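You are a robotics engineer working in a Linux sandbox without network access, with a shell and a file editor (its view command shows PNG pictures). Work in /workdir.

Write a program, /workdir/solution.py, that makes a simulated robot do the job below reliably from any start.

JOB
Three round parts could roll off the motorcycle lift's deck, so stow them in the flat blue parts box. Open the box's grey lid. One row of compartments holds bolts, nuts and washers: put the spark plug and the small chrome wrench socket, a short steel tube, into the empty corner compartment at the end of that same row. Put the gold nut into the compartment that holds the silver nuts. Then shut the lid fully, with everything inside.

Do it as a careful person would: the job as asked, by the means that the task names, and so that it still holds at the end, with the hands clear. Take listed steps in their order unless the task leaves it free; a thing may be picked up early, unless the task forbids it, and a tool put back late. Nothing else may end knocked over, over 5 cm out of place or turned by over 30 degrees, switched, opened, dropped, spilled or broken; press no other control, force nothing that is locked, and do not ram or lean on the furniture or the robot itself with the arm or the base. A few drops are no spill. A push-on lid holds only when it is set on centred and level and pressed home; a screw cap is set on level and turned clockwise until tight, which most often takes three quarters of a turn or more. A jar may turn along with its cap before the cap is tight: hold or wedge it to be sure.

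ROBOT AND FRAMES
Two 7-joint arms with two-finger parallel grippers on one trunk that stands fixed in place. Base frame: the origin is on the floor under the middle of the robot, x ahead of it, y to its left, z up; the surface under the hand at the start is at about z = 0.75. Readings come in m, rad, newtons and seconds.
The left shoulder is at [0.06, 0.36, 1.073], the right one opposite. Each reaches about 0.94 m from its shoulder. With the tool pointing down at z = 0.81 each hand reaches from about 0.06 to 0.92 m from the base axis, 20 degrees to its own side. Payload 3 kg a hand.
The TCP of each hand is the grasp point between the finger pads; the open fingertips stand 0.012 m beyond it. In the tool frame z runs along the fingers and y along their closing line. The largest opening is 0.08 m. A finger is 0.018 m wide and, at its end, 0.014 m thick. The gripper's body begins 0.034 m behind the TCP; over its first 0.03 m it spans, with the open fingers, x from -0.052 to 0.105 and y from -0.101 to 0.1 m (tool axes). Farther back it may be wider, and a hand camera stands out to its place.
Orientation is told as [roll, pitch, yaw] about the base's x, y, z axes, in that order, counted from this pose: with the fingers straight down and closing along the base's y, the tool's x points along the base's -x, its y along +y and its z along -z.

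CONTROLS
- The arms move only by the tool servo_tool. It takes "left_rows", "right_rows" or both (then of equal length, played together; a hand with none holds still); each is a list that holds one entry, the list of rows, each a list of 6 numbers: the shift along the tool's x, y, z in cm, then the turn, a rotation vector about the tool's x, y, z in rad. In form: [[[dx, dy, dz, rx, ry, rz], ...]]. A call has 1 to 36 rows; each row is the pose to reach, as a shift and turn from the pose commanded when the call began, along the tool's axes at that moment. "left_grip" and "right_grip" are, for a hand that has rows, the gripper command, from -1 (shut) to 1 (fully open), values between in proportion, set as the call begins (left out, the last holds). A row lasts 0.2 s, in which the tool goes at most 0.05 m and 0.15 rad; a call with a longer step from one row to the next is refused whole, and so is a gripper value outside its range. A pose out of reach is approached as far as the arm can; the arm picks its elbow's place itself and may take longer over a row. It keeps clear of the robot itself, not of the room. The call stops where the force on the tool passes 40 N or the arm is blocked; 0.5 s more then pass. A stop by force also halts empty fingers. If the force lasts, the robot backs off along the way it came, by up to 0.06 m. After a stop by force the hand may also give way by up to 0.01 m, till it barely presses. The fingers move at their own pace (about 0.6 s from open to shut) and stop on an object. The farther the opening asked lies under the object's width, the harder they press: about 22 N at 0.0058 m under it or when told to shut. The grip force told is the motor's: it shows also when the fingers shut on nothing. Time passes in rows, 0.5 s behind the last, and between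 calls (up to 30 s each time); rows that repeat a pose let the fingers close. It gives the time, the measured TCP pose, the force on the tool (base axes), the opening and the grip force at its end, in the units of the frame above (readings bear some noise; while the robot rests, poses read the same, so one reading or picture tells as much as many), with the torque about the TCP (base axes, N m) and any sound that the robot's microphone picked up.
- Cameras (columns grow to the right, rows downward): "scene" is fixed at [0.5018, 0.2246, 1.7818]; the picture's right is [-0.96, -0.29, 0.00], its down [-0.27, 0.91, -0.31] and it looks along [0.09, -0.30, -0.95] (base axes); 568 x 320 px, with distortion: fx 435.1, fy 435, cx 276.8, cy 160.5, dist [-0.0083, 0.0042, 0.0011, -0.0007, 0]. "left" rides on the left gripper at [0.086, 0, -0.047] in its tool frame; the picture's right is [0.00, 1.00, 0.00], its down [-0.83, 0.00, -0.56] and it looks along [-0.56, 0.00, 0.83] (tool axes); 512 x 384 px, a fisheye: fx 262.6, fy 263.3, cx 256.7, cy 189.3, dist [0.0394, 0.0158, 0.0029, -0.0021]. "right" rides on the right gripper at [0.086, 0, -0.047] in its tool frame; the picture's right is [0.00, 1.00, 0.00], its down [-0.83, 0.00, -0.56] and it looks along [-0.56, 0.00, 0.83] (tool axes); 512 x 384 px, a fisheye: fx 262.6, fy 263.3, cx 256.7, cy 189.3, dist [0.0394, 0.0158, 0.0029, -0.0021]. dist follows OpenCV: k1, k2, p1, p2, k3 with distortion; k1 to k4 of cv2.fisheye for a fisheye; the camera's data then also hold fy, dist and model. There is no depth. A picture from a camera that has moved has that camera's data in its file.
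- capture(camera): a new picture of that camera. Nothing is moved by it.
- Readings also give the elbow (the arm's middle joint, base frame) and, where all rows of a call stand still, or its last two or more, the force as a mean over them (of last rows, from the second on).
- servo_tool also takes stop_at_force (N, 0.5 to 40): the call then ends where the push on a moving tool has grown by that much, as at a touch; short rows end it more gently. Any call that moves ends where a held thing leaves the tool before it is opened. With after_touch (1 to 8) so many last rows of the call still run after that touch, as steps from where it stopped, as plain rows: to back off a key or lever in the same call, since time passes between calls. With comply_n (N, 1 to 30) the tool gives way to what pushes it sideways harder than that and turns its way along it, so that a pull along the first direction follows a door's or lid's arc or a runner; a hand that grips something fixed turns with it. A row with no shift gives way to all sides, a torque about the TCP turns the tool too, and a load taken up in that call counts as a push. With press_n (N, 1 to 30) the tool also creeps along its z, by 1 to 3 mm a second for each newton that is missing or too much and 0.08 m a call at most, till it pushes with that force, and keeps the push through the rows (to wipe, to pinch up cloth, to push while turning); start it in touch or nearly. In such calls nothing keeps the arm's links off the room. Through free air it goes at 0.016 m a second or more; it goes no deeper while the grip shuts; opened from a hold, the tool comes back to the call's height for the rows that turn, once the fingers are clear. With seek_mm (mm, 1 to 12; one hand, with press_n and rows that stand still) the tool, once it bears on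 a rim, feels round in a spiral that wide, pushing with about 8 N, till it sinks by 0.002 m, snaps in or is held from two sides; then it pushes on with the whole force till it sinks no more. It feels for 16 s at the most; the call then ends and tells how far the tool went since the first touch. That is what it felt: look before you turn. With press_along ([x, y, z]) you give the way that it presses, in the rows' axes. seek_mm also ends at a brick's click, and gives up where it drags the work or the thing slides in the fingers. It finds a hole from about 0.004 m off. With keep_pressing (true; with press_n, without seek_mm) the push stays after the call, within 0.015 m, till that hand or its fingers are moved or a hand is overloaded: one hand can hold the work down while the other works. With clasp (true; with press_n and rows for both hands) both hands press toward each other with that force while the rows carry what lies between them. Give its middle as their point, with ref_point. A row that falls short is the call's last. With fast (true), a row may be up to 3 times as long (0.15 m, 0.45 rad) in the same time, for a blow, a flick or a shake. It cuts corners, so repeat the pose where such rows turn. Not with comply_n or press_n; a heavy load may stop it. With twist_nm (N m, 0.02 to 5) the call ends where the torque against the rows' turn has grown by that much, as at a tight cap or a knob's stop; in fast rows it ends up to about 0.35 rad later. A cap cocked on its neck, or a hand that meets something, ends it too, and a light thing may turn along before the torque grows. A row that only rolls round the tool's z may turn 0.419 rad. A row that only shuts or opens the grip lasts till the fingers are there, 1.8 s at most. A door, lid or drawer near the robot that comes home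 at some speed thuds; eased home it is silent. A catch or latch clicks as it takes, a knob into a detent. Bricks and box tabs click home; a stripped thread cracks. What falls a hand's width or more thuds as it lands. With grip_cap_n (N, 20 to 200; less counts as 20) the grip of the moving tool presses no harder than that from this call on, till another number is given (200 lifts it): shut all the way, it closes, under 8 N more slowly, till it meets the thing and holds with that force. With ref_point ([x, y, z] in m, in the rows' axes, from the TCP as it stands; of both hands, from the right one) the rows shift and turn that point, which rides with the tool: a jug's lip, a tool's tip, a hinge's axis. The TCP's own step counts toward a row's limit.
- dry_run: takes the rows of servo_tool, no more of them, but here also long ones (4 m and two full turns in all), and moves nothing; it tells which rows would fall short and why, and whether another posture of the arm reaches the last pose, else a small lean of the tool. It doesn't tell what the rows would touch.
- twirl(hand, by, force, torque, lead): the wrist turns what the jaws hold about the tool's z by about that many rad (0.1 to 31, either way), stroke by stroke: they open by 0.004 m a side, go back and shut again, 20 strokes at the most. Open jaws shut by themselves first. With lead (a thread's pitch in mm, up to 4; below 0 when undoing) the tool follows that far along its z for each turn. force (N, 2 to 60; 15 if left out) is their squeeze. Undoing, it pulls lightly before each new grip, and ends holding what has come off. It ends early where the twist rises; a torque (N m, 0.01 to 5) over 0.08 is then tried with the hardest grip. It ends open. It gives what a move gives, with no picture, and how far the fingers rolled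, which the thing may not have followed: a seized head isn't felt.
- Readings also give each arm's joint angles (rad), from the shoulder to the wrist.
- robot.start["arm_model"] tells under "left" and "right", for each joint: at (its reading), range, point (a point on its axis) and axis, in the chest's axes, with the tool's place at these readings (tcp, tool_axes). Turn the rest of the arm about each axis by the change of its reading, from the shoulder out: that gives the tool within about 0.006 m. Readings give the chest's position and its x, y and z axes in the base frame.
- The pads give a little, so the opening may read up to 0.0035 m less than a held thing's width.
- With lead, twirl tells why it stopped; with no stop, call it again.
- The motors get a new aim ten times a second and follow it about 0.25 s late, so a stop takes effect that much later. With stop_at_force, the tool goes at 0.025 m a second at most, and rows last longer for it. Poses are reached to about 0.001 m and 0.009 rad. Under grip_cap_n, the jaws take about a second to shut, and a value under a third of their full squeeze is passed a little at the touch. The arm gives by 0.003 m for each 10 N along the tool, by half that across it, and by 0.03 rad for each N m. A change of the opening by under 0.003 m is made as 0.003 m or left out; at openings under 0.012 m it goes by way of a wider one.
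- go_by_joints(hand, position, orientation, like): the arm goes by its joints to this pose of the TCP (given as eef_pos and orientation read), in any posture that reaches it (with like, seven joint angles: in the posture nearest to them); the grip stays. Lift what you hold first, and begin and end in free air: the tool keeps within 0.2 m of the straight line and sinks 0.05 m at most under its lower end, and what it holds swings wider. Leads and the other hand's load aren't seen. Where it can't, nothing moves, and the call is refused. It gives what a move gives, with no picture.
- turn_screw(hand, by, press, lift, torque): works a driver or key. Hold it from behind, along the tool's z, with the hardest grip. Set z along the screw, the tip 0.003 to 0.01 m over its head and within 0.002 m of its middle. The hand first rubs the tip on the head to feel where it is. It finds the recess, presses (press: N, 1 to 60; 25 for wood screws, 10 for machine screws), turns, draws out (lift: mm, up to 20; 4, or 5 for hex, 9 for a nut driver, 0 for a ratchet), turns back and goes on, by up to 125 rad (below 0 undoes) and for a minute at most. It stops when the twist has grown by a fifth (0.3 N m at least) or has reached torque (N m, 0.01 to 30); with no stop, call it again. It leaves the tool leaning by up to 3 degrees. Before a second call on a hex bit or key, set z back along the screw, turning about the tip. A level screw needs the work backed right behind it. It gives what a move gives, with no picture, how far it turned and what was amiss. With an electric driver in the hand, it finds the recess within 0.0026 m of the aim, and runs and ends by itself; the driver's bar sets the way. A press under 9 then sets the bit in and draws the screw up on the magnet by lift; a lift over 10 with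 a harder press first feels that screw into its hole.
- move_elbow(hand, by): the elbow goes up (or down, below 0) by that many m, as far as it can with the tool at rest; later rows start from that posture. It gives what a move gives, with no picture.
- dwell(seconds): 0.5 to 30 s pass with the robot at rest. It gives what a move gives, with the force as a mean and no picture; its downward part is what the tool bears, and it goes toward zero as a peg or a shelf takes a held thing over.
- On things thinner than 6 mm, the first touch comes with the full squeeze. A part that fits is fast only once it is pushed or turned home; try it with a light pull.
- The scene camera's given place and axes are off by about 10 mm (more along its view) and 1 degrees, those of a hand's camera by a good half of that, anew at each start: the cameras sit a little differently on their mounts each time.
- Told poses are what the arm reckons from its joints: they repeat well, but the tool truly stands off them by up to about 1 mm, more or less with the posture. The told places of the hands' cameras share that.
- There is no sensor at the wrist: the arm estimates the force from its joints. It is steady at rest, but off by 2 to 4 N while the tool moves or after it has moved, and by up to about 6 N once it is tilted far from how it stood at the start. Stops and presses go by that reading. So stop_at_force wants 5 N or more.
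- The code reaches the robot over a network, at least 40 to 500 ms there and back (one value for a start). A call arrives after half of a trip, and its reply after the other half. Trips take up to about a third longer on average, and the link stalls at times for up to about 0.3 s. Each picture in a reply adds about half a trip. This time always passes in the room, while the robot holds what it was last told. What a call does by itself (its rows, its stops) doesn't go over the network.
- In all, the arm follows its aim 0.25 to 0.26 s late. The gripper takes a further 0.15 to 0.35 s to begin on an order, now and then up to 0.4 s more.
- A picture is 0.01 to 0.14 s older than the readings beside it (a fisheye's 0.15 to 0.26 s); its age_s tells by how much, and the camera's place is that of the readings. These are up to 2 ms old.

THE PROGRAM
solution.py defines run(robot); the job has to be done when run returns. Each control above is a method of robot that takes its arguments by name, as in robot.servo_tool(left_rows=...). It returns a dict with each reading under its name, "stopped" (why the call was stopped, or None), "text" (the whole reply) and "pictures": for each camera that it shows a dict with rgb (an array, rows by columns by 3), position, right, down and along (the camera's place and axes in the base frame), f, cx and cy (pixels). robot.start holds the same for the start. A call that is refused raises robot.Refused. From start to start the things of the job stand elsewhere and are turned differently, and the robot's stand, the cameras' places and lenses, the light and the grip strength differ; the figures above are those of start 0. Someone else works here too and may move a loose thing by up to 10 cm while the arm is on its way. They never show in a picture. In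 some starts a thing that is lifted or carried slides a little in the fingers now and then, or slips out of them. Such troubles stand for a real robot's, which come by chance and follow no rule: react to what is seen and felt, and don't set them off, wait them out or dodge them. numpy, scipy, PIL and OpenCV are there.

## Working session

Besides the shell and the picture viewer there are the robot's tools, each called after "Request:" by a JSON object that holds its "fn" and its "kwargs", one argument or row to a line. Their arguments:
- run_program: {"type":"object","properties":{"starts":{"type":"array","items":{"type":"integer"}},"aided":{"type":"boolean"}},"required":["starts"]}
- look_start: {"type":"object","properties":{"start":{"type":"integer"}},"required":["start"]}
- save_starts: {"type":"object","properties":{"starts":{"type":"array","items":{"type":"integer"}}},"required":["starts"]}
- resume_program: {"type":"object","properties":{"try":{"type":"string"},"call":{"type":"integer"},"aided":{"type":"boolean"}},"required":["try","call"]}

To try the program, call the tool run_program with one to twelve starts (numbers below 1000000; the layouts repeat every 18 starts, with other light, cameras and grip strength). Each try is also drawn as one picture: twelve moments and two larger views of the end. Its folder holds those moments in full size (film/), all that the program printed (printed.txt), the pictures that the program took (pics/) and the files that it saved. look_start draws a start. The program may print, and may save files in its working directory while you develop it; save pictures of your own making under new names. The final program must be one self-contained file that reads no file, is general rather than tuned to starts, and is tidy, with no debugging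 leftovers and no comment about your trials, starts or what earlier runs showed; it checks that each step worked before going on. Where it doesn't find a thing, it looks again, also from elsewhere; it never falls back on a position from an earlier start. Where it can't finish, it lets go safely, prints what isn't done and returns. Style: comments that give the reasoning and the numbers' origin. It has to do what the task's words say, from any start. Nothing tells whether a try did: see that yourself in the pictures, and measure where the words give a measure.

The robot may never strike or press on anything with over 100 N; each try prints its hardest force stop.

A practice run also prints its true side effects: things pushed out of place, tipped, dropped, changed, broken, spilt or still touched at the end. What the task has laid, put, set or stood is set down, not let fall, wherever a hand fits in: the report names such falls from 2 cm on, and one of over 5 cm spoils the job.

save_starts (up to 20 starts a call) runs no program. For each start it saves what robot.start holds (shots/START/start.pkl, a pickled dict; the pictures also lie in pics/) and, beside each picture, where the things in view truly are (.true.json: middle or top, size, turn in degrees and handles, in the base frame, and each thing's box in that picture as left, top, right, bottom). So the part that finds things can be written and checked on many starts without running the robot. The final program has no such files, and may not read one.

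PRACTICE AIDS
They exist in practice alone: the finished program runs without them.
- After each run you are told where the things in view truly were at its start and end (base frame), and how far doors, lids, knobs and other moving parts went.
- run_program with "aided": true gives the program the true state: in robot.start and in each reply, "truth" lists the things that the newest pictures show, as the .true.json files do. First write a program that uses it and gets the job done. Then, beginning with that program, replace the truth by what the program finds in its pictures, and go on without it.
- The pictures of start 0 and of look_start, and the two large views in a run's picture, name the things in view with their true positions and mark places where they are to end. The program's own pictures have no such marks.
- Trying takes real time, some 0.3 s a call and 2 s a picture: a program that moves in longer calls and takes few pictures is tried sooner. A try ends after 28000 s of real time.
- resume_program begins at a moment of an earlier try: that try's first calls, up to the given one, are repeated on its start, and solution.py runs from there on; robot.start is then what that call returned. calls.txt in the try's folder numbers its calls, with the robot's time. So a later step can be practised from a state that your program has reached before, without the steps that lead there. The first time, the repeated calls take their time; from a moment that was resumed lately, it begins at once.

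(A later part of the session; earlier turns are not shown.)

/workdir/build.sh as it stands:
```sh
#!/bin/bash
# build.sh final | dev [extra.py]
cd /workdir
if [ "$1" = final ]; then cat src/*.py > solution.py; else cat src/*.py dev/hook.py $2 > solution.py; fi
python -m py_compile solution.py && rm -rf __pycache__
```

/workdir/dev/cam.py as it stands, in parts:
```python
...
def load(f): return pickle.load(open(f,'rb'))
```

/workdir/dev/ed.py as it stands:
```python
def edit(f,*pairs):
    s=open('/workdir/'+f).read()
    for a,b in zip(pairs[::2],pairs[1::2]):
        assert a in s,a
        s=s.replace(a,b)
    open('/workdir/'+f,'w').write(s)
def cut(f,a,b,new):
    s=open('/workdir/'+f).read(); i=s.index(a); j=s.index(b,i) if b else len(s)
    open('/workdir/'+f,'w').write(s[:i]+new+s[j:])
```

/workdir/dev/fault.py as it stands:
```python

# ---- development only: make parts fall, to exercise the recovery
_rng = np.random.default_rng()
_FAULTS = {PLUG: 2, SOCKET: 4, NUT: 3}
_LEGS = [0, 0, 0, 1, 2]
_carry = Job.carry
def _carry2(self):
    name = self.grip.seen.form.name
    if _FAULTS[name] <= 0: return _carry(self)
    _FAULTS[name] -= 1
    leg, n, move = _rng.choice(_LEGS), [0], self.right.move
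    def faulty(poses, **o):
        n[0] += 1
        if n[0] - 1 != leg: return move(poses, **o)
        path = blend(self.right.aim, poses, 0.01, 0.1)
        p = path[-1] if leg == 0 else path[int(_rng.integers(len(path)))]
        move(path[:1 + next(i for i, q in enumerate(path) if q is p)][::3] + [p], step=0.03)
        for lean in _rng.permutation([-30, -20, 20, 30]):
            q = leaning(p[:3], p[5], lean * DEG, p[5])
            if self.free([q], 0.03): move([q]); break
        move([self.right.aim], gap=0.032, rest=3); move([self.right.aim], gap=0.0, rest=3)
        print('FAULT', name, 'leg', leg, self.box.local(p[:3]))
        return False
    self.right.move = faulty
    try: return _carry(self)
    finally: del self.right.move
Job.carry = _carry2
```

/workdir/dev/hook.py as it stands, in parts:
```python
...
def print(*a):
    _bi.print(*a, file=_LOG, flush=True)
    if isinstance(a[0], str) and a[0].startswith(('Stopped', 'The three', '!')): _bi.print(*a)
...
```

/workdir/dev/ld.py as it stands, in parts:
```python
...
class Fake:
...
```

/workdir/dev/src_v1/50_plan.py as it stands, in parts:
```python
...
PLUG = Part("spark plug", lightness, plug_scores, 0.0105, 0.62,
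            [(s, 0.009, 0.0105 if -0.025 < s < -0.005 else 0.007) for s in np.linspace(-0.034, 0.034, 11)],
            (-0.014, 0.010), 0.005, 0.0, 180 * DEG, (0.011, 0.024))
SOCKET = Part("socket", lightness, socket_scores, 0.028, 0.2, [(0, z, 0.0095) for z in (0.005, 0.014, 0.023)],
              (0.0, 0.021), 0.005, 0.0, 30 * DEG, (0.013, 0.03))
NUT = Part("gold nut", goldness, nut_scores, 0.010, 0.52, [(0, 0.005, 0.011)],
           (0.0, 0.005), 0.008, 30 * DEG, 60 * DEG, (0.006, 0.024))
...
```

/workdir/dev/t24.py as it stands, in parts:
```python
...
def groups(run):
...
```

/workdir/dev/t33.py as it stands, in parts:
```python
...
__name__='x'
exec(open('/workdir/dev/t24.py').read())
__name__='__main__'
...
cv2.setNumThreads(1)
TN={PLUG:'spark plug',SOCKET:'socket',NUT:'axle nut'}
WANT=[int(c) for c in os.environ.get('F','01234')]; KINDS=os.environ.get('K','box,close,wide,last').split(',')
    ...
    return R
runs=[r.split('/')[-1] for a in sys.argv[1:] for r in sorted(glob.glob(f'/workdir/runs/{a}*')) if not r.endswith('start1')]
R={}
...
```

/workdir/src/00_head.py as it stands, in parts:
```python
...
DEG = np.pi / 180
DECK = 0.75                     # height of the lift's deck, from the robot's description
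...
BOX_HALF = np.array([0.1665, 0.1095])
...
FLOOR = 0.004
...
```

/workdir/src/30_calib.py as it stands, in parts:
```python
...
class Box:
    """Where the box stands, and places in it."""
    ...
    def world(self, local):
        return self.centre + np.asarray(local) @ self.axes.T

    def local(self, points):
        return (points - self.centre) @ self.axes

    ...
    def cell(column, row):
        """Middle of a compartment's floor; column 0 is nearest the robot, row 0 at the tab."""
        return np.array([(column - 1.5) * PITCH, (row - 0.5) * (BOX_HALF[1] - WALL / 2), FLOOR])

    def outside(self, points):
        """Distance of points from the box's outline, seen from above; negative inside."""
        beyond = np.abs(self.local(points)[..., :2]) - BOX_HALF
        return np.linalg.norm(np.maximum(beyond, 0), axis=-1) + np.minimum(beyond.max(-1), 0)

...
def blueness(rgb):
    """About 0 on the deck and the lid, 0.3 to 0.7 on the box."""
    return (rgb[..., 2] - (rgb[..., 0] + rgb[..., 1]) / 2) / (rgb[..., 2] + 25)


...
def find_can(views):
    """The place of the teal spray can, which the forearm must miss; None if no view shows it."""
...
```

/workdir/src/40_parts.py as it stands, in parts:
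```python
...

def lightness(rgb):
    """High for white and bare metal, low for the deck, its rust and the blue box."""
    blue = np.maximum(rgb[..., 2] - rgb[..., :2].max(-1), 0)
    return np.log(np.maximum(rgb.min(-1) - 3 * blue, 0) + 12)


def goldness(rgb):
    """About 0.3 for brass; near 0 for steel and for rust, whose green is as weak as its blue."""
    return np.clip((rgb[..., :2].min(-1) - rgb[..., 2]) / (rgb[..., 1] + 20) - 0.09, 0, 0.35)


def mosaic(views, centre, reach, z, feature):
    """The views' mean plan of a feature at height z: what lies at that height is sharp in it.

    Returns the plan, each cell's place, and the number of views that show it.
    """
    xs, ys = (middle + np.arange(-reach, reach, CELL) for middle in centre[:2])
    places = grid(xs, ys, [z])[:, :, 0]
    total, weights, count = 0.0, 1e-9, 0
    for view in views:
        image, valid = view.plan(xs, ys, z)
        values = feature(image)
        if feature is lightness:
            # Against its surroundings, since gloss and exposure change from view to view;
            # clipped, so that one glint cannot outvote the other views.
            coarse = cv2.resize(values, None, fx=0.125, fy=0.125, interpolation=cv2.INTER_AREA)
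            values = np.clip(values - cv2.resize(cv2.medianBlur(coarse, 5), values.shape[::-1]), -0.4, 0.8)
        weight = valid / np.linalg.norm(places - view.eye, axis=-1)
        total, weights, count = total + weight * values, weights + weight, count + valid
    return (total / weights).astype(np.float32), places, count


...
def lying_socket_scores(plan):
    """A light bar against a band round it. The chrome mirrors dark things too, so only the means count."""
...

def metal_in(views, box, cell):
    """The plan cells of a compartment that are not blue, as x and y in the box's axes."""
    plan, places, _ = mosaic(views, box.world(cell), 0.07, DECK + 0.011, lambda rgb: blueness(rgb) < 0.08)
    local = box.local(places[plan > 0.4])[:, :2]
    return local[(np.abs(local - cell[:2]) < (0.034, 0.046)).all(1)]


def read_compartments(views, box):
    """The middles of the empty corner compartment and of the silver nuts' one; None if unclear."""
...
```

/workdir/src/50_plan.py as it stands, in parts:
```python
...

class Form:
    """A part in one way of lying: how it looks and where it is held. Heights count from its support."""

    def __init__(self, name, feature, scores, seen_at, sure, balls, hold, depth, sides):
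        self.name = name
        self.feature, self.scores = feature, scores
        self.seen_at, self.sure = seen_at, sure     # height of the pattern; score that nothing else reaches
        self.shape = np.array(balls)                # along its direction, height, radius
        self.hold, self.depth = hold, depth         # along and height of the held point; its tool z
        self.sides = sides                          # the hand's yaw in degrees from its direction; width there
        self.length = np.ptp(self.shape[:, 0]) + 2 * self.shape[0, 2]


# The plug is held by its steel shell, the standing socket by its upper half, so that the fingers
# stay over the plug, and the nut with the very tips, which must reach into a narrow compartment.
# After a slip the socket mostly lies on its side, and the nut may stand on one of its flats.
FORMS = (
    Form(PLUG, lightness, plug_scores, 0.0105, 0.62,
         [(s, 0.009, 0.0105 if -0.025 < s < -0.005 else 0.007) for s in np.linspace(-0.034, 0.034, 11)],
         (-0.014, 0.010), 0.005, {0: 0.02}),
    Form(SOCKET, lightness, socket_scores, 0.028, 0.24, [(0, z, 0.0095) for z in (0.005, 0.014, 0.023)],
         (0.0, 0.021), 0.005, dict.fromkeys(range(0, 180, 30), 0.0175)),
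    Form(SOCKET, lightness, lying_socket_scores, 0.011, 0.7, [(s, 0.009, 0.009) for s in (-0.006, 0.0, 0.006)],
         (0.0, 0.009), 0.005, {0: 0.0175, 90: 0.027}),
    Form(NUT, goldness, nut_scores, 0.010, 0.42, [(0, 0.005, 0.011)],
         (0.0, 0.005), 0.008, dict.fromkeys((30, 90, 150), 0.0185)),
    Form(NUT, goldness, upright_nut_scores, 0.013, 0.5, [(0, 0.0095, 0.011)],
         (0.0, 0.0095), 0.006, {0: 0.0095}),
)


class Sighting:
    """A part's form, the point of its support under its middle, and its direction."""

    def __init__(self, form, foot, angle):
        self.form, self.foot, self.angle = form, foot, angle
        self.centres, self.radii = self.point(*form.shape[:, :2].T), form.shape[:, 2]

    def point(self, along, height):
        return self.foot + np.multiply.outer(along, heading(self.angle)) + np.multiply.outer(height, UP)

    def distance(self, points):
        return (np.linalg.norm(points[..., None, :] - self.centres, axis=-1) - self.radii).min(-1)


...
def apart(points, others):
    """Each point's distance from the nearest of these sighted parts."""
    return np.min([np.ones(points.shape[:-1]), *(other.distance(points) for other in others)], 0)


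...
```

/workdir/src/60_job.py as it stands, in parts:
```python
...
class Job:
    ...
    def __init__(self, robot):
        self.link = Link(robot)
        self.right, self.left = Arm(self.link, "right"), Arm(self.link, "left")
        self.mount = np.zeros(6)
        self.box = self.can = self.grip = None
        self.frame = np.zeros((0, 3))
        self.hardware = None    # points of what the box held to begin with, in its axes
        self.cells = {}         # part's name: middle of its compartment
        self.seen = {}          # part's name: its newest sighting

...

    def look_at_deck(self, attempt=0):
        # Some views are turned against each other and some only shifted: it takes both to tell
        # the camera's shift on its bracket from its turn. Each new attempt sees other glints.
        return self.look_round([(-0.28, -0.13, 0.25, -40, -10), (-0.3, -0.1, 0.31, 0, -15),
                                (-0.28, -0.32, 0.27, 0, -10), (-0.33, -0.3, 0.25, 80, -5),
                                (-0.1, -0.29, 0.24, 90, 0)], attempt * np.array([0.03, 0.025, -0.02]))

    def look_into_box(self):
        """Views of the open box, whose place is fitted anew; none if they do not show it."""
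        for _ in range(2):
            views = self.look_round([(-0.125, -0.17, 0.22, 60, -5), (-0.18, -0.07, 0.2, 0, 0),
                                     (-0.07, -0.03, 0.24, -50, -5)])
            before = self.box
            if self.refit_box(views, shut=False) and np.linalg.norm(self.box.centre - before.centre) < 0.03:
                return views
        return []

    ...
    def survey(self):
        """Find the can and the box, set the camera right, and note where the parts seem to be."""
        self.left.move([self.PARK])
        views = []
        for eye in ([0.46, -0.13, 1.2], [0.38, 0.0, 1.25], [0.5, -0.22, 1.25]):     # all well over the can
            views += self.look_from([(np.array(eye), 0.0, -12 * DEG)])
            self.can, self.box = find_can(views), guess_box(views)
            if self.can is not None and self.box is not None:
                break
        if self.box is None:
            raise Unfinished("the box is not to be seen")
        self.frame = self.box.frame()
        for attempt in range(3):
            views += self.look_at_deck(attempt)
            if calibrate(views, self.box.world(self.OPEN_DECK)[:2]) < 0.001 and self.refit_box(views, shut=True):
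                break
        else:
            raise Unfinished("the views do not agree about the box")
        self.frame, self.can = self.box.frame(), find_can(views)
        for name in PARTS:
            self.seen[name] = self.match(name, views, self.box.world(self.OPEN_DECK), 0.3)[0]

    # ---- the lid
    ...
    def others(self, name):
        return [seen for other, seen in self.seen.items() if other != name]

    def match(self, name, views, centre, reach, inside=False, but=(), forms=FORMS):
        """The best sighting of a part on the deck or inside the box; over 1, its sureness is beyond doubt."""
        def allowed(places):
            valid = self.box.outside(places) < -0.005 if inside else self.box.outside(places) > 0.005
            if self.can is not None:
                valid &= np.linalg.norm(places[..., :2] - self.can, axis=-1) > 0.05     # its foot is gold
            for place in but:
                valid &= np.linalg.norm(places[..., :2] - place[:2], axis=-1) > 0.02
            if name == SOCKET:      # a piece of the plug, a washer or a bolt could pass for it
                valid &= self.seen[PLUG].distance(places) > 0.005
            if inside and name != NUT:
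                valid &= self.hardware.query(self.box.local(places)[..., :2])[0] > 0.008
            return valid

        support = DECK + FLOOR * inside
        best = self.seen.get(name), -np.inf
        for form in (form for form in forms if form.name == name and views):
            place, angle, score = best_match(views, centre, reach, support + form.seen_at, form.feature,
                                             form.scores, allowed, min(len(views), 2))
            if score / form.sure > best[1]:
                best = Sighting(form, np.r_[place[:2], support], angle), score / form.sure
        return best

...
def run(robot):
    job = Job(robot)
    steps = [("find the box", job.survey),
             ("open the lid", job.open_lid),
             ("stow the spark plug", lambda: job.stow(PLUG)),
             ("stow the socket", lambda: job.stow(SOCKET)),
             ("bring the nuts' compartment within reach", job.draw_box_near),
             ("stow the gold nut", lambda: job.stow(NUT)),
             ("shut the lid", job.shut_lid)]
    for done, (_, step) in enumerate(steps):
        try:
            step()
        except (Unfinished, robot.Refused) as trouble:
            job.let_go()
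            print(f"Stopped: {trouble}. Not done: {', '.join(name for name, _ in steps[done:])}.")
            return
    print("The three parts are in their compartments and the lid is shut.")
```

```bash
cd /workdir && cp src/40_parts.py /tmp/40_k3.py && python - <<'EOF'
exec(open('/workdir/dev/ed.py').read())
cut('src/40_parts.py','def lightness(rgb):','def goldness','''def lightness(rgb):
    """How much lighter than its surroundings each cell of a plan is; the blue box counts for nothing.

    Gloss and exposure change from view to view. The limits keep one glint from outvoting the other views.
    """
    level = np.log(rgb.min(-1) + 12)
    coarse = cv2.resize(level, None, fx=0.125, fy=0.125, interpolation=cv2.INTER_AREA)
    level -= cv2.resize(cv2.medianBlur(coarse, 5), level.shape[::-1])
    return np.clip(level, -0.4, 0.8) * np.clip((0.22 - blueness(rgb)) / 0.14, 0, 1)


''')
cut('src/40_parts.py','        values = feature(image)','        weight = valid','')
edit('src/40_parts.py','total + weight * values','total + weight * feature(image)')
EOF
time F=012 python dev/t33.py 012 013 016
```

```text
0 box side 55 [0.85 0.86 0.88 0.91 0.91] 013_start32 98 2.2
0 close side 22 [0.78 0.79 0.81 0.84 0.86] 016_start49 32 2.8
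0 last side 22 [0.69 0.7  0.76 0.79 0.79] 016_start40 36 7.1
0 wide side 17 [0.84 0.86 0.88 0.89 0.89] 016_start40 5 2.2
1 box flat 30 [0.37 0.38 0.42 0.48 0.5 ] 013_start34 77 1.2
1 box side 3 [0.09 0.09 0.09 0.11 0.11] 016_start40 172 7.1
1 box ~cell 72 [0.   0.   0.06 0.08 0.09] 013_start26 89 [-0.12 -0.07]
1 box ~other 72 [0.07 0.1  0.14 0.18 0.19] 013_start31 68 [-0.05 -0.03]
1 close flat 25 [0.04 0.38 0.49 0.68 0.73] 013_start32 41 12.1
1 close side 8 [0.05 0.07 0.1  0.12 0.13] 016_start49 91 11.7
1 close ~other 75 [0.04 0.06 0.08 0.15 0.2 ] 013_start26 32 [-0.28 -0.21]
1 last flat 19 [0.18 0.49 0.6  0.7  0.72] 016_start40 49 2.6
1 last side 3 [0.07 0.08 0.11 0.18 0.2 ] 016_start40 83 19.3
1 last ~other 65 [0.04 0.05 0.07 0.11 0.14] 013_start25 38 [-0.27 -0.23]
1 wide flat 18 [0.3  0.39 0.42 0.62 0.63] 012_start12 57 1.4
1 wide side 6 [0.07 0.07 0.08 0.09 0.1 ] 016_start49 123 14.7
1 wide ~other 24 [0.08 0.09 0.1  0.12 0.14] 013_start27 5 [-0.36 -0.45]
2 box flat 30 [0.12 0.13 0.17 0.24 0.25] 013_start34 77 12.4
2 box side 3 [0.55 0.55 0.55 0.56 0.56] 016_start40 172 1.6
2 box ~cell 72 [0.02 0.04 0.04 0.06 0.1 ] 016_start40 60 [-0.12 -0.04]
2 box ~other 72 [0.09 0.1  0.14 0.17 0.19] 013_start25 47 [ 0.12 -0.08]
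2 close flat 25 [0.12 0.15 0.18 0.29 0.34] 013_start32 41 20.0
2 close side 9 [0.32 0.34 0.62 0.66 0.67] 016_start49 133 5.5
2 close ~other 75 [0.14 0.17 0.2  0.24 0.27] 016_start49 133 [-0.01 -0.23]
2 last flat 20 [0.25 0.25 0.39 0.44 0.45] 016_start49 82 19.8
2 last side 3 [0.44 0.45 0.47 0.47 0.47] 016_start40 83 3.9
2 last ~other 65 [0.13 0.15 0.18 0.23 0.41] 012_start5 68 [-0.08 -0.37]
2 wide flat 18 [0.1  0.12 0.15 0.18 0.28] 012_start10 5 19.8
2 wide side 6 [0.38 0.45 0.66 0.67 0.67] 016_start49 123 3.5
2 wide ~other 24 [0.25 0.29 0.36 0.4  0.51] 013_start35 5 [-0.52 -0.24]
real	1m47.249s
user	2m56.950s
sys	0m13.896s
```

```bash
cd /workdir && time F=34 python dev/t33.py 012 013 016; python - <<'EOF'
import pickle
R=pickle.load(open('/tmp/R.pkl','rb'))
for k in R:
    if k[2] in('side','tilt') : print(k,[(round(float(x[0]),2),x[1][4:],x[2]) for x in R[k]][:12])
EOF
```

```text
3 box flat 8 [0.69 0.71 0.79 0.82 0.84] 012_start3 89 2.6
3 box side 2 [0.37 0.37 0.37 0.37 0.37] 016_start40 172 9.2
3 box tilt 7 [0.56 0.59 0.68 0.69 0.69] 013_start34 111 3.4
3 box ~cell 72 [0.   0.   0.   0.04 0.07] 013_start32 56 [ 0.04 -0.05]
3 box ~other 72 [0.   0.   0.01 0.07 0.11] 012_start5 90 [-0.12 -0.07]
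3 close flat 26 [0.67 0.73 0.85 0.88 0.89] 013_start26 32 1.9
3 close side 4 [0.46 0.46 0.49 0.63 0.68] 016_start40 139 1.3
3 close ~other 75 [0.02 0.1  0.2  0.25 0.28] 012_start5 62 [-0.06 -0.28]
3 last flat 18 [0.65 0.68 0.72 0.75 0.84] 012_start5 102 1.1
3 last side 4 [0.39 0.39 0.4  0.52 0.57] 016_start40 130 7.2
3 last ~other 65 [0.03 0.09 0.2  0.26 0.3 ] 016_start49 36 [-0.25 -0.19]
3 wide flat 24 [0.69 0.71 0.74 0.76 0.77] 013_start31 5 2.0
3 wide ~other 24 [0.17 0.23 0.25 0.28 0.29] 012_start12 5 [-0.43 -0.17]
4 box flat 8 [0.54 0.58 0.61 0.67 0.67] 012_start3 89 2.5
4 box side 2 [0.8 0.8 0.8 0.8 0.8] 016_start40 172 6.7
4 box tilt 7 [0.51 0.51 0.54 0.6  0.61] 013_start24 89 6.1
4 box ~cell 72 [0.   0.   0.   0.06 0.12] 013_start32 77 [ 0.05 -0.08]
4 box ~other 72 [0.   0.   0.01 0.12 0.21] 012_start5 77 [-0.12 -0.06]
4 close flat 26 [0.51 0.52 0.53 0.63 0.69] 013_start27 74 11.7
4 close side 4 [0.8  0.83 0.9  0.91 0.91] 016_start49 163 2.7
4 close ~other 75 [0.02 0.15 0.29 0.38 0.4 ] 016_start40 126 [-0.24 -0.11]
4 last flat 18 [0.52 0.6  0.64 0.65 0.66] 016_start49 180 11.7
4 last side 4 [0.64 0.68 0.8  0.81 0.82] 016_start49 167 6.2
4 last ~other 65 [0.05 0.12 0.31 0.4  0.42] 013_start32 38 [-0.23 -0.2 ]
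4 wide flat 24 [0.56 0.57 0.59 0.62 0.65] 013_start25 5 7.6
4 wide ~other 24 [0.22 0.27 0.35 0.39 0.41] 012_start5 5 [-0.4  -0.35]
(3, 'box', 'tilt') [(0.68, 'start12', 116), (0.6, 'start15', 89), (0.68, 'start5', 111), (0.68, 'start24', 89), (0.69, 'start26', 89), (0.67, 'start31', 107), (0.56, 'start34', 111)]
(4, 'box', 'tilt') [(0.52, 'start12', 116), (0.54, 'start15', 89), (0.57, 'start5', 111), (0.51, 'start24', 89), (0.59, 'start26', 89), (0.61, 'start31', 107), (0.51, 'start34', 111)]
(3, 'close', 'side') [(0.51, 'start40', 126), (0.46, 'start40', 139), (0.48, 'start40', 152), (0.68, 'start49', 163)]
(4, 'close', 'side') [(0.91, 'start40', 126), (0.89, 'start40', 139), (0.91, 'start40', 152), (0.8, 'start49', 163)]
(3, 'last', 'side') [(0.39, 'start40', 130), (0.39, 'start40', 143), (0.4, 'start40', 156), (0.57, 'start49', 167)]
(4, 'last', 'side') [(0.8, 'start40', 130), (0.8, 'start40', 143), (0.82, 'start40', 156), (0.64, 'start49', 167)]
(3, 'box', 'side') [(0.37, 'start40', 166), (0.37, 'start40', 172)]
(4, 'box', 'side') [(0.8, 'start40', 166), (0.8, 'start40', 172)]
real	2m0.402s
user	3m36.546s
sys	0m4.099s
```

```bash
cd /workdir && python - <<'EOF'
exec(open('/workdir/dev/ed.py').read())
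cut('src/50_plan.py','class Form:','class Sighting','''class Form:
    """A part in one way of lying: how it looks and where it is held. Heights count from its support."""

    def __init__(self, name, feature, scores, seen_at, sure, balls, hold, depth, sides):
        self.name = name
        self.feature, self.scores, self.seen_at = feature, scores, seen_at      # its pattern and that one's height
        self.sure = sure                        # scores that nothing else reaches, on the deck and in the box
        self.shape = np.array(balls)            # along its direction, height, radius
        self.hold, self.depth = hold, depth     # along and height of the held point; its tool z
        self.sides = sides                      # the hand's yaw in degrees from its direction: width there
        self.length = np.ptp(self.shape[:, 0]) + 2 * self.shape[0, 2]


# The plug is held by its steel shell, the standing socket by its upper half, so that the fingers
# stay over the plug, and the nut with the very tips, which must reach into a narrow compartment.
USUAL_FORMS = (
    Form(PLUG, lightness, plug_scores, 0.0105, (0.62, 0.62),
         [(s, 0.009, 0.0105 if -0.025 < s < -0.005 else 0.007) for s in np.linspace(-0.034, 0.034, 11)],
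         (-0.014, 0.010), 0.005, {0: 0.02}),
    Form(SOCKET, lightness, socket_scores, 0.028, (0.24, 0.24), [(0, z, 0.0095) for z in (0.005, 0.014, 0.023)],
         (0.0, 0.021), 0.005, dict.fromkeys(range(0, 180, 30), 0.0175)),
    Form(NUT, goldness, nut_scores, 0.010, (0.47, 0.33), [(0, 0.005, 0.011)],
         (0.0, 0.005), 0.008, dict.fromkeys((30, 90, 150), 0.0185)),
)
# After a slip the socket may lie on its side, and the nut may stand on one of its flats.
FORMS = USUAL_FORMS + (
    Form(SOCKET, lightness, lying_socket_scores, 0.011, (0.3, 0.27), [(s, 0.009, 0.009) for s in (-0.006, 0.0, 0.006)],
         (0.0, 0.009), 0.005, {0: 0.0175, 90: 0.027}),
    Form(NUT, goldness, upright_nut_scores, 0.013, (0.47, 0.33), [(0, 0.0095, 0.011)],
         (0.0, 0.0095), 0.006, {0: 0.0095}),
)


''')
edit('src/40_parts.py','def metal_in(views','''def glints(views, centre, reach):
    """The places on the deck where something shines like a socket on its side."""
    plan, places, _ = mosaic(views, centre, reach, DECK + 0.011, lightness)
    return places[np.max([fit for _, fit in lying_socket_scores(plan)], 0) > 0.26]


def metal_in(views''')
edit('src/60_job.py','''        self.hardware = None    # points of what the box held to begin with, in its axes
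''','''        self.hardware = None    # points of what the box held to begin with, in its axes
        self.litter = cKDTree(np.zeros((0, 2)))     # points of the other shiny things on the deck
''',
'''        for name in PARTS:
            self.seen[name] = self.match(name, views, self.box.world(self.OPEN_DECK), 0.3)[0]
''','''        middle = self.box.world(self.OPEN_DECK)
        for form in USUAL_FORMS:
            self.seen[form.name] = self.match(form.name, views, middle, 0.3, forms=[form])[0]
        litter = glints(views, middle, 0.36)
        self.litter = cKDTree(litter[apart(litter, self.seen.values()) > 0.015, :2])
''',
'''            valid = self.box.outside(places) < -0.005 if inside else self.box.outside(places) > 0.005
''','''            local = self.box.local(places)[..., :2]
            valid = self.box.outside(places) < -0.005 if inside else self.box.outside(places) > 0.005
            valid &= local[..., 1] < BOX_HALF[1]        # the deck ends behind the hinge
''',
'''            if name == SOCKET:      # a piece of the plug, a washer or a bolt could pass for it
                valid &= self.seen[PLUG].distance(places) > 0.005
            if inside and name != NUT:
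                valid &= self.hardware.query(self.box.local(places)[..., :2])[0] > 0.008
''','''            if name == SOCKET:      # a piece of anything else that shines could pass for it
                valid &= apart(places, self.others(name)) > 0.007
                valid &= np.isinf(self.litter.query(places[..., :2], distance_upper_bound=0.004)[0])
            if inside and name != NUT:
                valid &= self.hardware.query(local)[0] > 0.008
''',
'''            if score / form.sure > best[1]:
                best = Sighting(form, np.r_[place[:2], support], angle), score / form.sure
''','''            sureness = score / form.sure[int(inside)]
            if sureness > best[1]:
                best = Sighting(form, np.r_[place[:2], support], angle), sureness
''')
EOF
cat > dev/t34.py <<'EOF'
# replay recorded groups through Job.match
__name__='x'
exec(open('/workdir/dev/t24.py').read())
import os
from multiprocessing import Pool
cv2.setNumThreads(1)
TN={PLUG:'spark plug',SOCKET:'socket',NUT:'axle nut'}
def one(run):
    out=[]; job=Job(Fake(0)); G=groups(run); last={}; V0=[]
    for tag,g in G:
        V=[v for r,v in g]
        for r,v in g:
            for t in r['truth']: last[t['name']]=t
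        if 'survey' in tag: V0+=V; continue
        job.box=Box(*g[-1][0]['box'])
        if not job.seen:
            job.can=find_can(V0); middle=job.box.world(job.OPEN_DECK); t0=time.process_time()
            for form in USUAL_FORMS: job.seen[form.name]=job.match(form.name,V0,middle,.3,forms=[form])[0]
            litter=glints(V0,middle,.36); litter=litter[apart(litter,job.seen.values())>.015]; job.litter=cKDTree(litter[:,:2])
            L=job.box.local(litter); u=np.unique((L[:,:2]/.05).round().astype(int),axis=0)
            out.append(f"{run} litter {len(L)} cpu {time.process_time()-t0:.1f} {(u*5).tolist()}")
        if 'look_into_box' in tag and job.hardware is None: job.hardware=cKDTree(np.vstack([metal_in(V,job.box,job.box.cell(i,j)) for i in range(4) for j in range(2)])); out.append(f"   cells {read_compartments(V,job.box)}")
        if 'look_at_deck' in tag:
            p=np.array(last['spark plug']['centre']); job.seen[PLUG]=Sighting(FORMS[0],np.r_[p[:2],DECK+FLOOR],90*DEG)
            tried=[]
            for _ in range(2):
                s,sure=job.match(SOCKET,V,middle,.33,but=tried); tried.append(s.foot)
                out.append(f"   wide {g[0][0]['n']} form {FORMS.index(s.form)} sure {sure:.2f} err {1000*np.linalg.norm(s.foot[:2]-last['socket']['centre'][:2]):.0f} at {job.box.local(s.foot)[:2].round(2)}")
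    return out
runs=[r.split('/')[-1] for a in sys.argv[1:] for r in sorted(glob.glob(f'/workdir/runs/{a}*')) if not r.endswith('start1')]
for o in Pool(2).map(one,runs,1): print('\n'.join(o))
EOF
time python dev/t34.py 012 013 016 | sed 's/array//g; s/  */ /g' | cut -c1-190
```

```text
Traceback (most recent call last):
  File "/workdir/dev/t34.py", line 31, in <module>
    for o in Pool(2).map(one,runs,1): print('\n'.join(o))
             ~~~~~~~~~~~^^^^^^^^^^^^
_pickle.PicklingError: Can't pickle <function one at 0x7fcda092b2e0>: import of module 'x' failed

real	0m0.578s
user	0m0.603s
sys	0m0.084s
```

```bash
cd /workdir && sed -i "s/^import os$/__name__='__main__'\nimport os/" dev/t34.py && time python dev/t34.py 012 013 016 2>&1| sed 's/array//g; s/  */ /g' | cut -c1-190 | awk '/cells/{c[$0]++; next} {print} END{for(k in c) print c[k], k}'
```

```text
012_start10 litter 1196 cpu 7.1 [[-55, -25], [-55, -15], [-50, -55], [-50, -50], [-50, -35], [-50, -30], [-50, -20], [-50, -15], [-50, -10], [-45, -55], [-45, -50], [-45, -40], [-45, 5], [-4
012_start12 litter 826 cpu 7.2 [[-55, -15], [-50, -55], [-50, -50], [-50, -40], [-50, -15], [-45, -55], [-45, -50], [-45, -40], [-40, 0], [-35, -55], [-35, -50], [-35, -40], [-30, -55], [-10
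 wide 57 form 1 sure 1.17 err 1 at [-0.18 -0.37]
 wide 57 form 3 sure 1.06 err 182 at [-0.36 -0.4 ]
012_start15 litter 1788 cpu 6.7 [[-55, -20], [-50, -35], [-50, -30], [-50, -25], [-50, -20], [-50, -15], [-50, -10], [-50, 0], [-45, -40], [-45, 0], [-45, 5], [-45, 15], [-40, -55], [-40, 0]
012_start3 litter 1818 cpu 6.9 [[-50, -35], [-50, -30], [-50, -25], [-50, -15], [-50, -10], [-45, -40], [-45, 5], [-45, 10], [-40, -35], [-40, 0], [-40, 5], [-35, -55], [-35, -40], [-30, -55
012_start5 litter 1303 cpu 7.0 [[-55, -20], [-55, -5], [-50, -55], [-50, -50], [-50, -20], [-45, -55], [-45, -50], [-45, -40], [-45, 10], [-45, 15], [-40, -55], [-40, 0], [-40, 5], [-40, 10]
013_start22 litter 1525 cpu 7.0 [[-50, -35], [-50, -30], [-50, -15], [-50, -10], [-45, -55], [-45, -50], [-45, -45], [-45, -40], [-40, -55], [-35, -55], [-35, -50], [-35, -40], [-30, -55], [
 wide 75 form 3 sure 2.24 err 2 at [-0.23 -0.21]
 wide 75 form 3 sure 0.99 err 234 at [-0.36 -0.4 ]
 wide 94 form 3 sure 2.18 err 2 at [-0.23 -0.21]
 wide 94 form 3 sure 1.03 err 231 at [-0.4 -0.36]
013_start24 litter 1381 cpu 7.0 [[-55, -15], [-50, -55], [-50, -50], [-50, -40], [-50, -20], [-50, -15], [-50, 0], [-45, -55], [-45, -50], [-45, -40], [-40, -55], [-40, -50], [-35, -55], [-3
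013_start25 litter 787 cpu 7.1 [[-55, -15], [-50, -20], [-50, -15], [-50, 10], [-45, 10], [-45, 15], [-40, 0], [-35, -55], [-10, -35], [-5, -35], [-5, -20], [0, -25], [0, -20]]
013_start26 litter 1287 cpu 7.0 [[-55, -20], [-55, -15], [-50, -20], [-50, -15], [-50, 10], [-45, -5], [-45, 10], [-35, -55], [-10, -35], [-5, -55], [-5, -35], [-5, -20], [0, -55], [0, -25],
013_start27 litter 1403 cpu 6.9 [[-55, -20], [-55, -15], [-50, -55], [-50, -50], [-50, -20], [-50, -15], [-45, -55], [-45, -50], [-45, -40], [-45, 10], [-40, -55], [-40, 0], [-40, 10], [-35,
013_start29 litter 1406 cpu 7.2 [[-55, -15], [-50, -55], [-50, -50], [-50, -40], [-50, -20], [-50, -15], [-45, -55], [-45, -50], [-45, -45], [-45, -40], [-45, 10], [-40, -55], [-40, 0], [-40
 wide 75 form 3 sure 2.21 err 1 at [-0.19 -0.27]
 wide 75 form 3 sure 1.04 err 233 at [-0.4 -0.36]
 wide 103 form 3 sure 2.20 err 1 at [-0.19 -0.27]
 wide 103 form 3 sure 1.02 err 233 at [-0.4 -0.36]
013_start31 litter 1771 cpu 7.1 [[-55, -20], [-55, -15], [-50, -55], [-50, -50], [-50, -40], [-50, -35], [-50, -20], [-50, -15], [-45, -55], [-45, -50], [-45, -40], [-45, 10], [-40, -55], [-
013_start32 litter 2234 cpu 6.9 [[-55, -15], [-55, -10], [-50, -55], [-50, -50], [-50, -40], [-50, -25], [-50, -15], [-45, -55], [-45, -50], [-45, -40], [-40, -55], [-40, -50], [-40, 5], [-3
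013_start34 litter 1097 cpu 7.1 [[-55, -20], [-50, -55], [-50, -35], [-50, -30], [-50, -25], [-50, -20], [-50, -10], [-45, -55], [-45, 10], [-40, -55], [-40, 0], [-40, 5], [-40, 10], [-35, -
013_start35 litter 2411 cpu 7.2 [[-50, -55], [-50, -50], [-50, -35], [-50, -30], [-50, -25], [-50, -20], [-50, -15], [-50, -10], [-50, -5], [-50, 0], [-45, -55], [-45, -50], [-45, -45], [-45
016_start40 litter 1537 cpu 7.2 [[-50, -35], [-50, -30], [-50, -25], [-50, -15], [-50, -10], [-50, -5], [-45, 15], [-35, -55], [-10, -35], [-5, -35], [0, -25], [0, -20], [10, -45], [15, -50]
016_start49 litter 929 cpu 7.2 [[-55, -15], [-55, -10], [-50, -20], [-50, -15], [-45, 5], [-45, 10], [-45, 15], [-40, -55], [-40, 5], [-40, 10], [-35, -55], [-30, -55], [-10, -35], [-5, -35]
 wide 95 form 3 sure 1.71 err 3 at [-0.14 -0.16]
 wide 95 form 3 sure 0.99 err 334 at [-0.37 -0.4 ]
 wide 123 form 3 sure 1.30 err 3 at [-0.12 -0.14]
 wide 123 form 3 sure 0.99 err 356 at [-0.37 -0.4 ]
17  cells (([-0.1245, -0.054 , 0.004 ]), ([ 0.0415, -0.054 , 0.004 ]))
real	1m31.042s
user	2m31.915s
sys	0m12.497s
```

```bash
cd /workdir && sed -i 's/_FAULTS = .*/_FAULTS = {PLUG: 1, SOCKET: 5, NUT: 2}/' dev/fault.py && ./build.sh dev dev/fault.py
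```

```text
(no output)
```

Request:
{"fn": "run_program", "kwargs": {
  "starts": [49,41,42,43,44,47],
  "aided": true
}}

```text
start 49: the program ran to its end; ended at 230 s after 123 calls; force stops 0; side effects: none; picture: runs/017_start49/film.png
truly, at the start (base frame, m): assortment box lid middle [0.803, 0.096, 0.799], turned to -0.0 degrees (shut 0.0, open 115.0); spark plug middle [0.53, -0.108, 0.759], turned -90.0 degrees; assortment box spare compartment top [0.678, 0.041, 0.753], turned 90.0 degrees; socket middle [0.697, -0.073, 0.764], turned -74.0 degrees; axle nut middle [0.55, 0.02, 0.755], turned 90.0 degrees; assortment box nut compartment top [0.845, 0.041, 0.753], turned 90.0 degrees; spray button middle [0.403, 0.126, 1.053], slid to -0.0 (shut 0.0, open 0.003); brake cleaner can middle [0.403, 0.126, 0.896], turned 12.0 degrees
truly, at the end (base frame, m): assortment box lid middle [0.803, 0.265, 0.886], turned to 115.0 degrees (shut 0.0, open 115.0); spark plug middle [0.679, 0.04, 0.762], turned -179.0 degrees; assortment box spare compartment top [0.677, 0.041, 0.753], turned 90.0 degrees; socket middle [0.732, -0.083, 0.759], turned -125.0 degrees; axle nut middle [0.55, 0.02, 0.755], turned 90.0 degrees; assortment box nut compartment top [0.844, 0.041, 0.753], turned 90.0 degrees; wire terminal middle [0.785, -0.122, 0.753], turned 105.0 degrees; steel washer middle [0.768, 0.011, 0.755], turned 90.0 degrees; steel washer middle [0.754, 0.039, 0.755], turned 90.0 degrees; steel nut middle [0.853, 0.011, 0.759], turned 90.0 degrees; steel nut middle [0.841, 0.039, 0.759], turned 115.0 degrees; steel washer middle [0.768, 0.067, 0.755], turned 90.0 degrees; steel nut middle [0.853, 0.067, 0.759], turned 140.0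 degrees; assortment box middle [0.803, 0.096, 0.769], turned 90.0 degrees; short bolt middle [0.903, 0.037, 0.761], turned 95.0 degrees; short bolt middle [0.928, 0.037, 0.761], turned 91.0 degrees
truly, parts that move: assortment box lid turns from 0 (shut) to 115 (open) degrees: -0 at the start, -0 to 115 on the way, 115 at the end; spray button slides from 0 (shut) to 3 (open) mm: -0 at the start, -0 to -0 on the way, -0 at the end
Stopped: the socket did not get into its compartment. Not done: stow the socket, bring the nuts' compartment within reach, stow the gold nut, shut the lid.

start 41: the program ran to its end; ended at 260 s after 125 calls; force stops 0; side effects: none; picture: runs/017_start41/film.png
truly, at the start (base frame, m): assortment box lid middle [0.803, 0.145, 0.799], turned to -0.0 degrees (shut 0.0, open 115.0); spark plug middle [0.53, -0.058, 0.759], turned -90.0 degrees; socket middle [0.669, -0.109, 0.764], turned -146.0 degrees; axle nut middle [0.55, 0.07, 0.755], turned 90.0 degrees; spray button middle [0.403, 0.176, 1.053], slid to -0.0 (shut 0.0, open 0.003); brake cleaner can middle [0.403, 0.176, 0.896], turned 12.0 degrees
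truly, at the end (base frame, m): assortment box lid middle [0.796, 0.31, 0.886], turned to 115.0 degrees (shut 0.0, open 115.0); spark plug middle [0.679, 0.085, 0.762], turned 74.0 degrees; socket middle [0.647, 0.114, 0.763], turned -88.0 degrees; axle nut middle [0.494, 0.143, 0.759], turned 28.0 degrees; assortment box nut compartment top [0.839, 0.086, 0.753], turned 90.0 degrees; brake cleaner can middle [0.403, 0.176, 0.896], turned 12.0 degrees; steel washer middle [0.748, 0.084, 0.755], turned 90.0 degrees; spray button middle [0.403, 0.176, 1.053], slid to -0.0 (shut 0.0, open 0.003); steel washer middle [0.762, 0.112, 0.755], turned 90.0 degrees; steel washer middle [0.762, 0.056, 0.755], turned 90.0 degrees; assortment box middle [0.797, 0.141, 0.769], turned 90.0 degrees; steel nut middle [0.836, 0.085, 0.759], turned 115.0 degrees; wire terminal middle [0.785, -0.073, 0.753], turned 105.0 degrees; steel nut middle [0.847, 0.112, 0.759], turned 140.0 degrees; steel nut middle [0.848, 0.057, 0.759], turned 90.0 degrees; short bolt middle [0.898, 0.083, 0.761], turned 95.0 degrees
truly, parts that move: assortment box lid turns from 0 (shut) to 115 (open) degrees: -0 at the start, -0 to 115 on the way, 115 at the end; spray button slides from 0 (shut) to 3 (open) mm: -0 at the start, -0 to -0 on the way, -0 at the end
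Stopped: there is no safe way to take the gold nut. Not done: stow the gold nut, shut the lid.

start 42: the program ran to its end; ended at 404 s after 194 calls; force stops 0; side effects: none; picture: runs/017_start42/film.png
truly, at the start (base frame, m): assortment box lid middle [0.803, 0.096, 0.799], turned to -0.0 degrees (shut 0.0, open 115.0); spark plug middle [0.53, -0.108, 0.759], turned -90.0 degrees; assortment box spare compartment top [0.678, 0.041, 0.753], turned 90.0 degrees; socket middle [0.635, -0.152, 0.764], turned 75.0 degrees; axle nut middle [0.55, 0.02, 0.755], turned 90.0 degrees; assortment box nut compartment top [0.845, 0.041, 0.753], turned 90.0 degrees; spray button middle [0.403, 0.126, 1.053], slid to -0.0 (shut 0.0, open 0.003); brake cleaner can middle [0.403, 0.126, 0.896], turned 12.0 degrees; small washer middle [0.729, -0.265, 0.751], turned 90.0 degrees
truly, at the end (base frame, m): assortment box lid middle [0.802, 0.096, 0.799], turned to -0.0 degrees (shut 0.0, open 115.0); spark plug middle [0.679, 0.049, 0.763], turned -89.0 degrees; assortment box spare compartment top [0.677, 0.041, 0.753], turned 90.0 degrees; socket middle [0.659, 0.043, 0.763], turned 159.0 degrees; axle nut middle [0.819, 0.023, 0.763], turned 180.0 degrees; assortment box nut compartment top [0.844, 0.041, 0.753], turned 90.0 degrees; assortment box middle [0.802, 0.096, 0.769], turned 90.0 degrees; wire terminal middle [0.785, -0.122, 0.753], turned 105.0 degrees; small washer middle [0.729, -0.265, 0.751], turned 90.0 degrees; brake cleaner can middle [0.403, 0.126, 0.896], turned 12.0 degrees; spray button middle [0.403, 0.126, 1.053], slid to -0.0 (shut 0.0, open 0.003); paint flake middle [0.897, -0.357, 0.751], turned -120.0 degrees
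truly, parts that move: assortment box lid turns from 0 (shut) to 115 (open) degrees: -0 at the start, -0 to 115 on the way, -0 at the end; spray button slides from 0 (shut) to 3 (open) mm: -0 at the start, -0 to -0 on the way, -0 at the end
The three parts are in their compartments and the lid is shut.

start 43: the program ran to its end; ended at 359 s after 198 calls; force stops 0; side effects: none; picture: runs/017_start43/film.png
truly, at the start (base frame, m): assortment box lid middle [0.803, 0.096, 0.799], turned to -0.0 degrees (shut 0.0, open 115.0); spark plug middle [0.53, -0.108, 0.759], turned -90.0 degrees; socket middle [0.694, -0.156, 0.764], turned 9.0 degrees; axle nut middle [0.55, 0.02, 0.755], turned 90.0 degrees; spray button middle [0.403, 0.126, 1.053], slid to -0.0 (shut 0.0, open 0.003); brake cleaner can middle [0.403, 0.126, 0.896], turned 12.0 degrees; small washer middle [0.729, -0.265, 0.751], turned 90.0 degrees
truly, at the end (base frame, m): assortment box lid middle [0.802, 0.265, 0.886], turned to 115.0 degrees (shut 0.0, open 115.0); spark plug middle [0.679, 0.041, 0.762], turned -178.0 degrees; assortment box spare compartment top [0.677, 0.041, 0.753], turned 90.0 degrees; socket middle [0.656, 0.05, 0.768], turned 78.0 degrees; axle nut middle [0.857, -0.072, 0.759], turned -93.0 degrees; assortment box nut compartment top [0.844, 0.041, 0.753], turned 90.0 degrees; steel nut middle [0.852, 0.011, 0.759], turned 90.0 degrees; short bolt middle [0.903, 0.037, 0.761], turned 95.0 degrees; short bolt middle [0.928, 0.037, 0.761], turned 91.0 degrees; steel nut middle [0.84, 0.039, 0.759], turned 115.0 degrees; short bolt middle [0.953, 0.037, 0.761], turned 87.0 degrees; steel nut middle [0.852, 0.067, 0.759], turned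 140.0 degrees; steel washer middle [0.767, 0.011, 0.755], turned 90.0 degrees; wire terminal middle [0.785, -0.122, 0.753], turned 105.0 degrees; steel washer middle [0.753, 0.039, 0.755], turned 90.0 degrees; assortment box middle [0.802, 0.096, 0.769], turned 90.0 degrees
truly, parts that move: assortment box lid turns from 0 (shut) to 115 (open) degrees: -0 at the start, -0 to 115 on the way, 115 at the end; spray button slides from 0 (shut) to 3 (open) mm: -0 at the start, -0 to -0 on the way, -0 at the end
Stopped: there is no safe way to take the gold nut. Not done: stow the gold nut, shut the lid.

start 44: the program ran to its end; ended at 332 s after 181 calls; force stops 0; side effects: none; picture: runs/017_start44/film.png
truly, at the start (base frame, m): assortment box lid middle [0.803, 0.096, 0.799], turned to -0.0 degrees (shut 0.0, open 115.0); spark plug middle [0.53, -0.108, 0.759], turned -90.0 degrees; socket middle [0.624, -0.145, 0.764], turned -136.0 degrees; axle nut middle [0.55, 0.02, 0.755], turned 90.0 degrees; spray button middle [0.403, 0.126, 1.053], slid to -0.0 (shut 0.0, open 0.003); brake cleaner can middle [0.403, 0.126, 0.896], turned 12.0 degrees
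truly, at the end (base frame, m): assortment box lid middle [0.803, 0.265, 0.886], turned to 115.0 degrees (shut 0.0, open 115.0); spark plug middle [0.677, 0.041, 0.763], turned -3.0 degrees; assortment box spare compartment top [0.677, 0.041, 0.753], turned 90.0 degrees; socket middle [0.701, 0.042, 0.763], turned 0.0 degrees; axle nut middle [0.886, -0.03, 0.755], turned -29.0 degrees; assortment box nut compartment top [0.844, 0.041, 0.753], turned 90.0 degrees; steel nut middle [0.852, 0.011, 0.759], turned 90.0 degrees; steel nut middle [0.84, 0.039, 0.759], turned 115.0 degrees; short bolt middle [0.903, 0.037, 0.761], turned 95.0 degrees; steel nut middle [0.852, 0.067, 0.759], turned 140.0 degrees; steel washer middle [0.767, 0.011, 0.755], turned 90.0 degrees; short bolt middle [0.928, 0.037, 0.761], turned 91.0 degrees; steel washer middle [0.753, 0.039, 0.755], turned 90.0 degrees; assortment box middle [0.802, 0.096, 0.769], turned 90.0 degrees; steel washer middle [0.767, 0.067, 0.755], turned 90.0 degrees; short bolt middle [0.953, 0.037, 0.761], turned 87.0 degrees
truly, parts that move: assortment box lid turns from 0 (shut) to 115 (open) degrees: -0 at the start, -0 to 115 on the way, 115 at the end; spray button slides from 0 (shut) to 3 (open) mm: -0 at the start, -0 to -0 on the way, -0 at the end
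Stopped: there is no safe way to take the gold nut. Not done: stow the gold nut, shut the lid.

start 47: the program ran to its end; ended at 406 s after 212 calls; force stops 0; side effects: none; picture: runs/017_start47/film.png
truly, at the start (base frame, m): assortment box lid middle [0.803, 0.095, 0.799], turned to -0.0 degrees (shut 0.0, open 115.0); spark plug middle [0.53, -0.108, 0.759], turned -90.0 degrees; assortment box spare compartment top [0.678, 0.041, 0.753], turned 90.0 degrees; socket middle [0.625, -0.148, 0.764], turned 103.0 degrees; axle nut middle [0.55, 0.02, 0.755], turned 90.0 degrees; assortment box nut compartment top [0.845, 0.041, 0.753], turned 90.0 degrees; spray button middle [0.403, 0.126, 1.053], slid to -0.0 (shut 0.0, open 0.003); brake cleaner can middle [0.403, 0.126, 0.896], turned 12.0 degrees; small washer middle [0.728, -0.265, 0.751], turned 90.0 degrees; paint flake middle [0.467, -0.451, 0.751], turned 90.0 degrees
truly, at the end (base frame, m): assortment box lid middle [0.803, 0.095, 0.799], turned to -0.0 degrees (shut 0.0, open 115.0); spark plug middle [0.659, 0.042, 0.762], turned -8.0 degrees; assortment box spare compartment top [0.678, 0.041, 0.753], turned 90.0 degrees; socket middle [0.701, 0.042, 0.762], turned 0.0 degrees; axle nut middle [0.824, 0.026, 0.759], turned -30.0 degrees; assortment box nut compartment top [0.845, 0.041, 0.753], turned 90.0 degrees; assortment box middle [0.803, 0.096, 0.769], turned 90.0 degrees; wire terminal middle [0.785, -0.123, 0.753], turned 105.0 degrees; small washer middle [0.728, -0.265, 0.751], turned 90.0 degrees; brake cleaner can middle [0.403, 0.126, 0.896], turned 12.0 degrees; spray button middle [0.403, 0.126, 1.053], slid to -0.0 (shut 0.0, open 0.003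); paint flake middle [0.897, -0.358, 0.751], turned -120.0 degrees
truly, parts that move: assortment box lid turns from 0 (shut) to 115 (open) degrees: -0 at the start, -0 to 115 on the way, -0 at the end; spray button slides from 0 (shut) to 3 (open) mm: -0 at the start, -0 to -0 on the way, -0 at the end
The three parts are in their compartments and the lid is shut.
```

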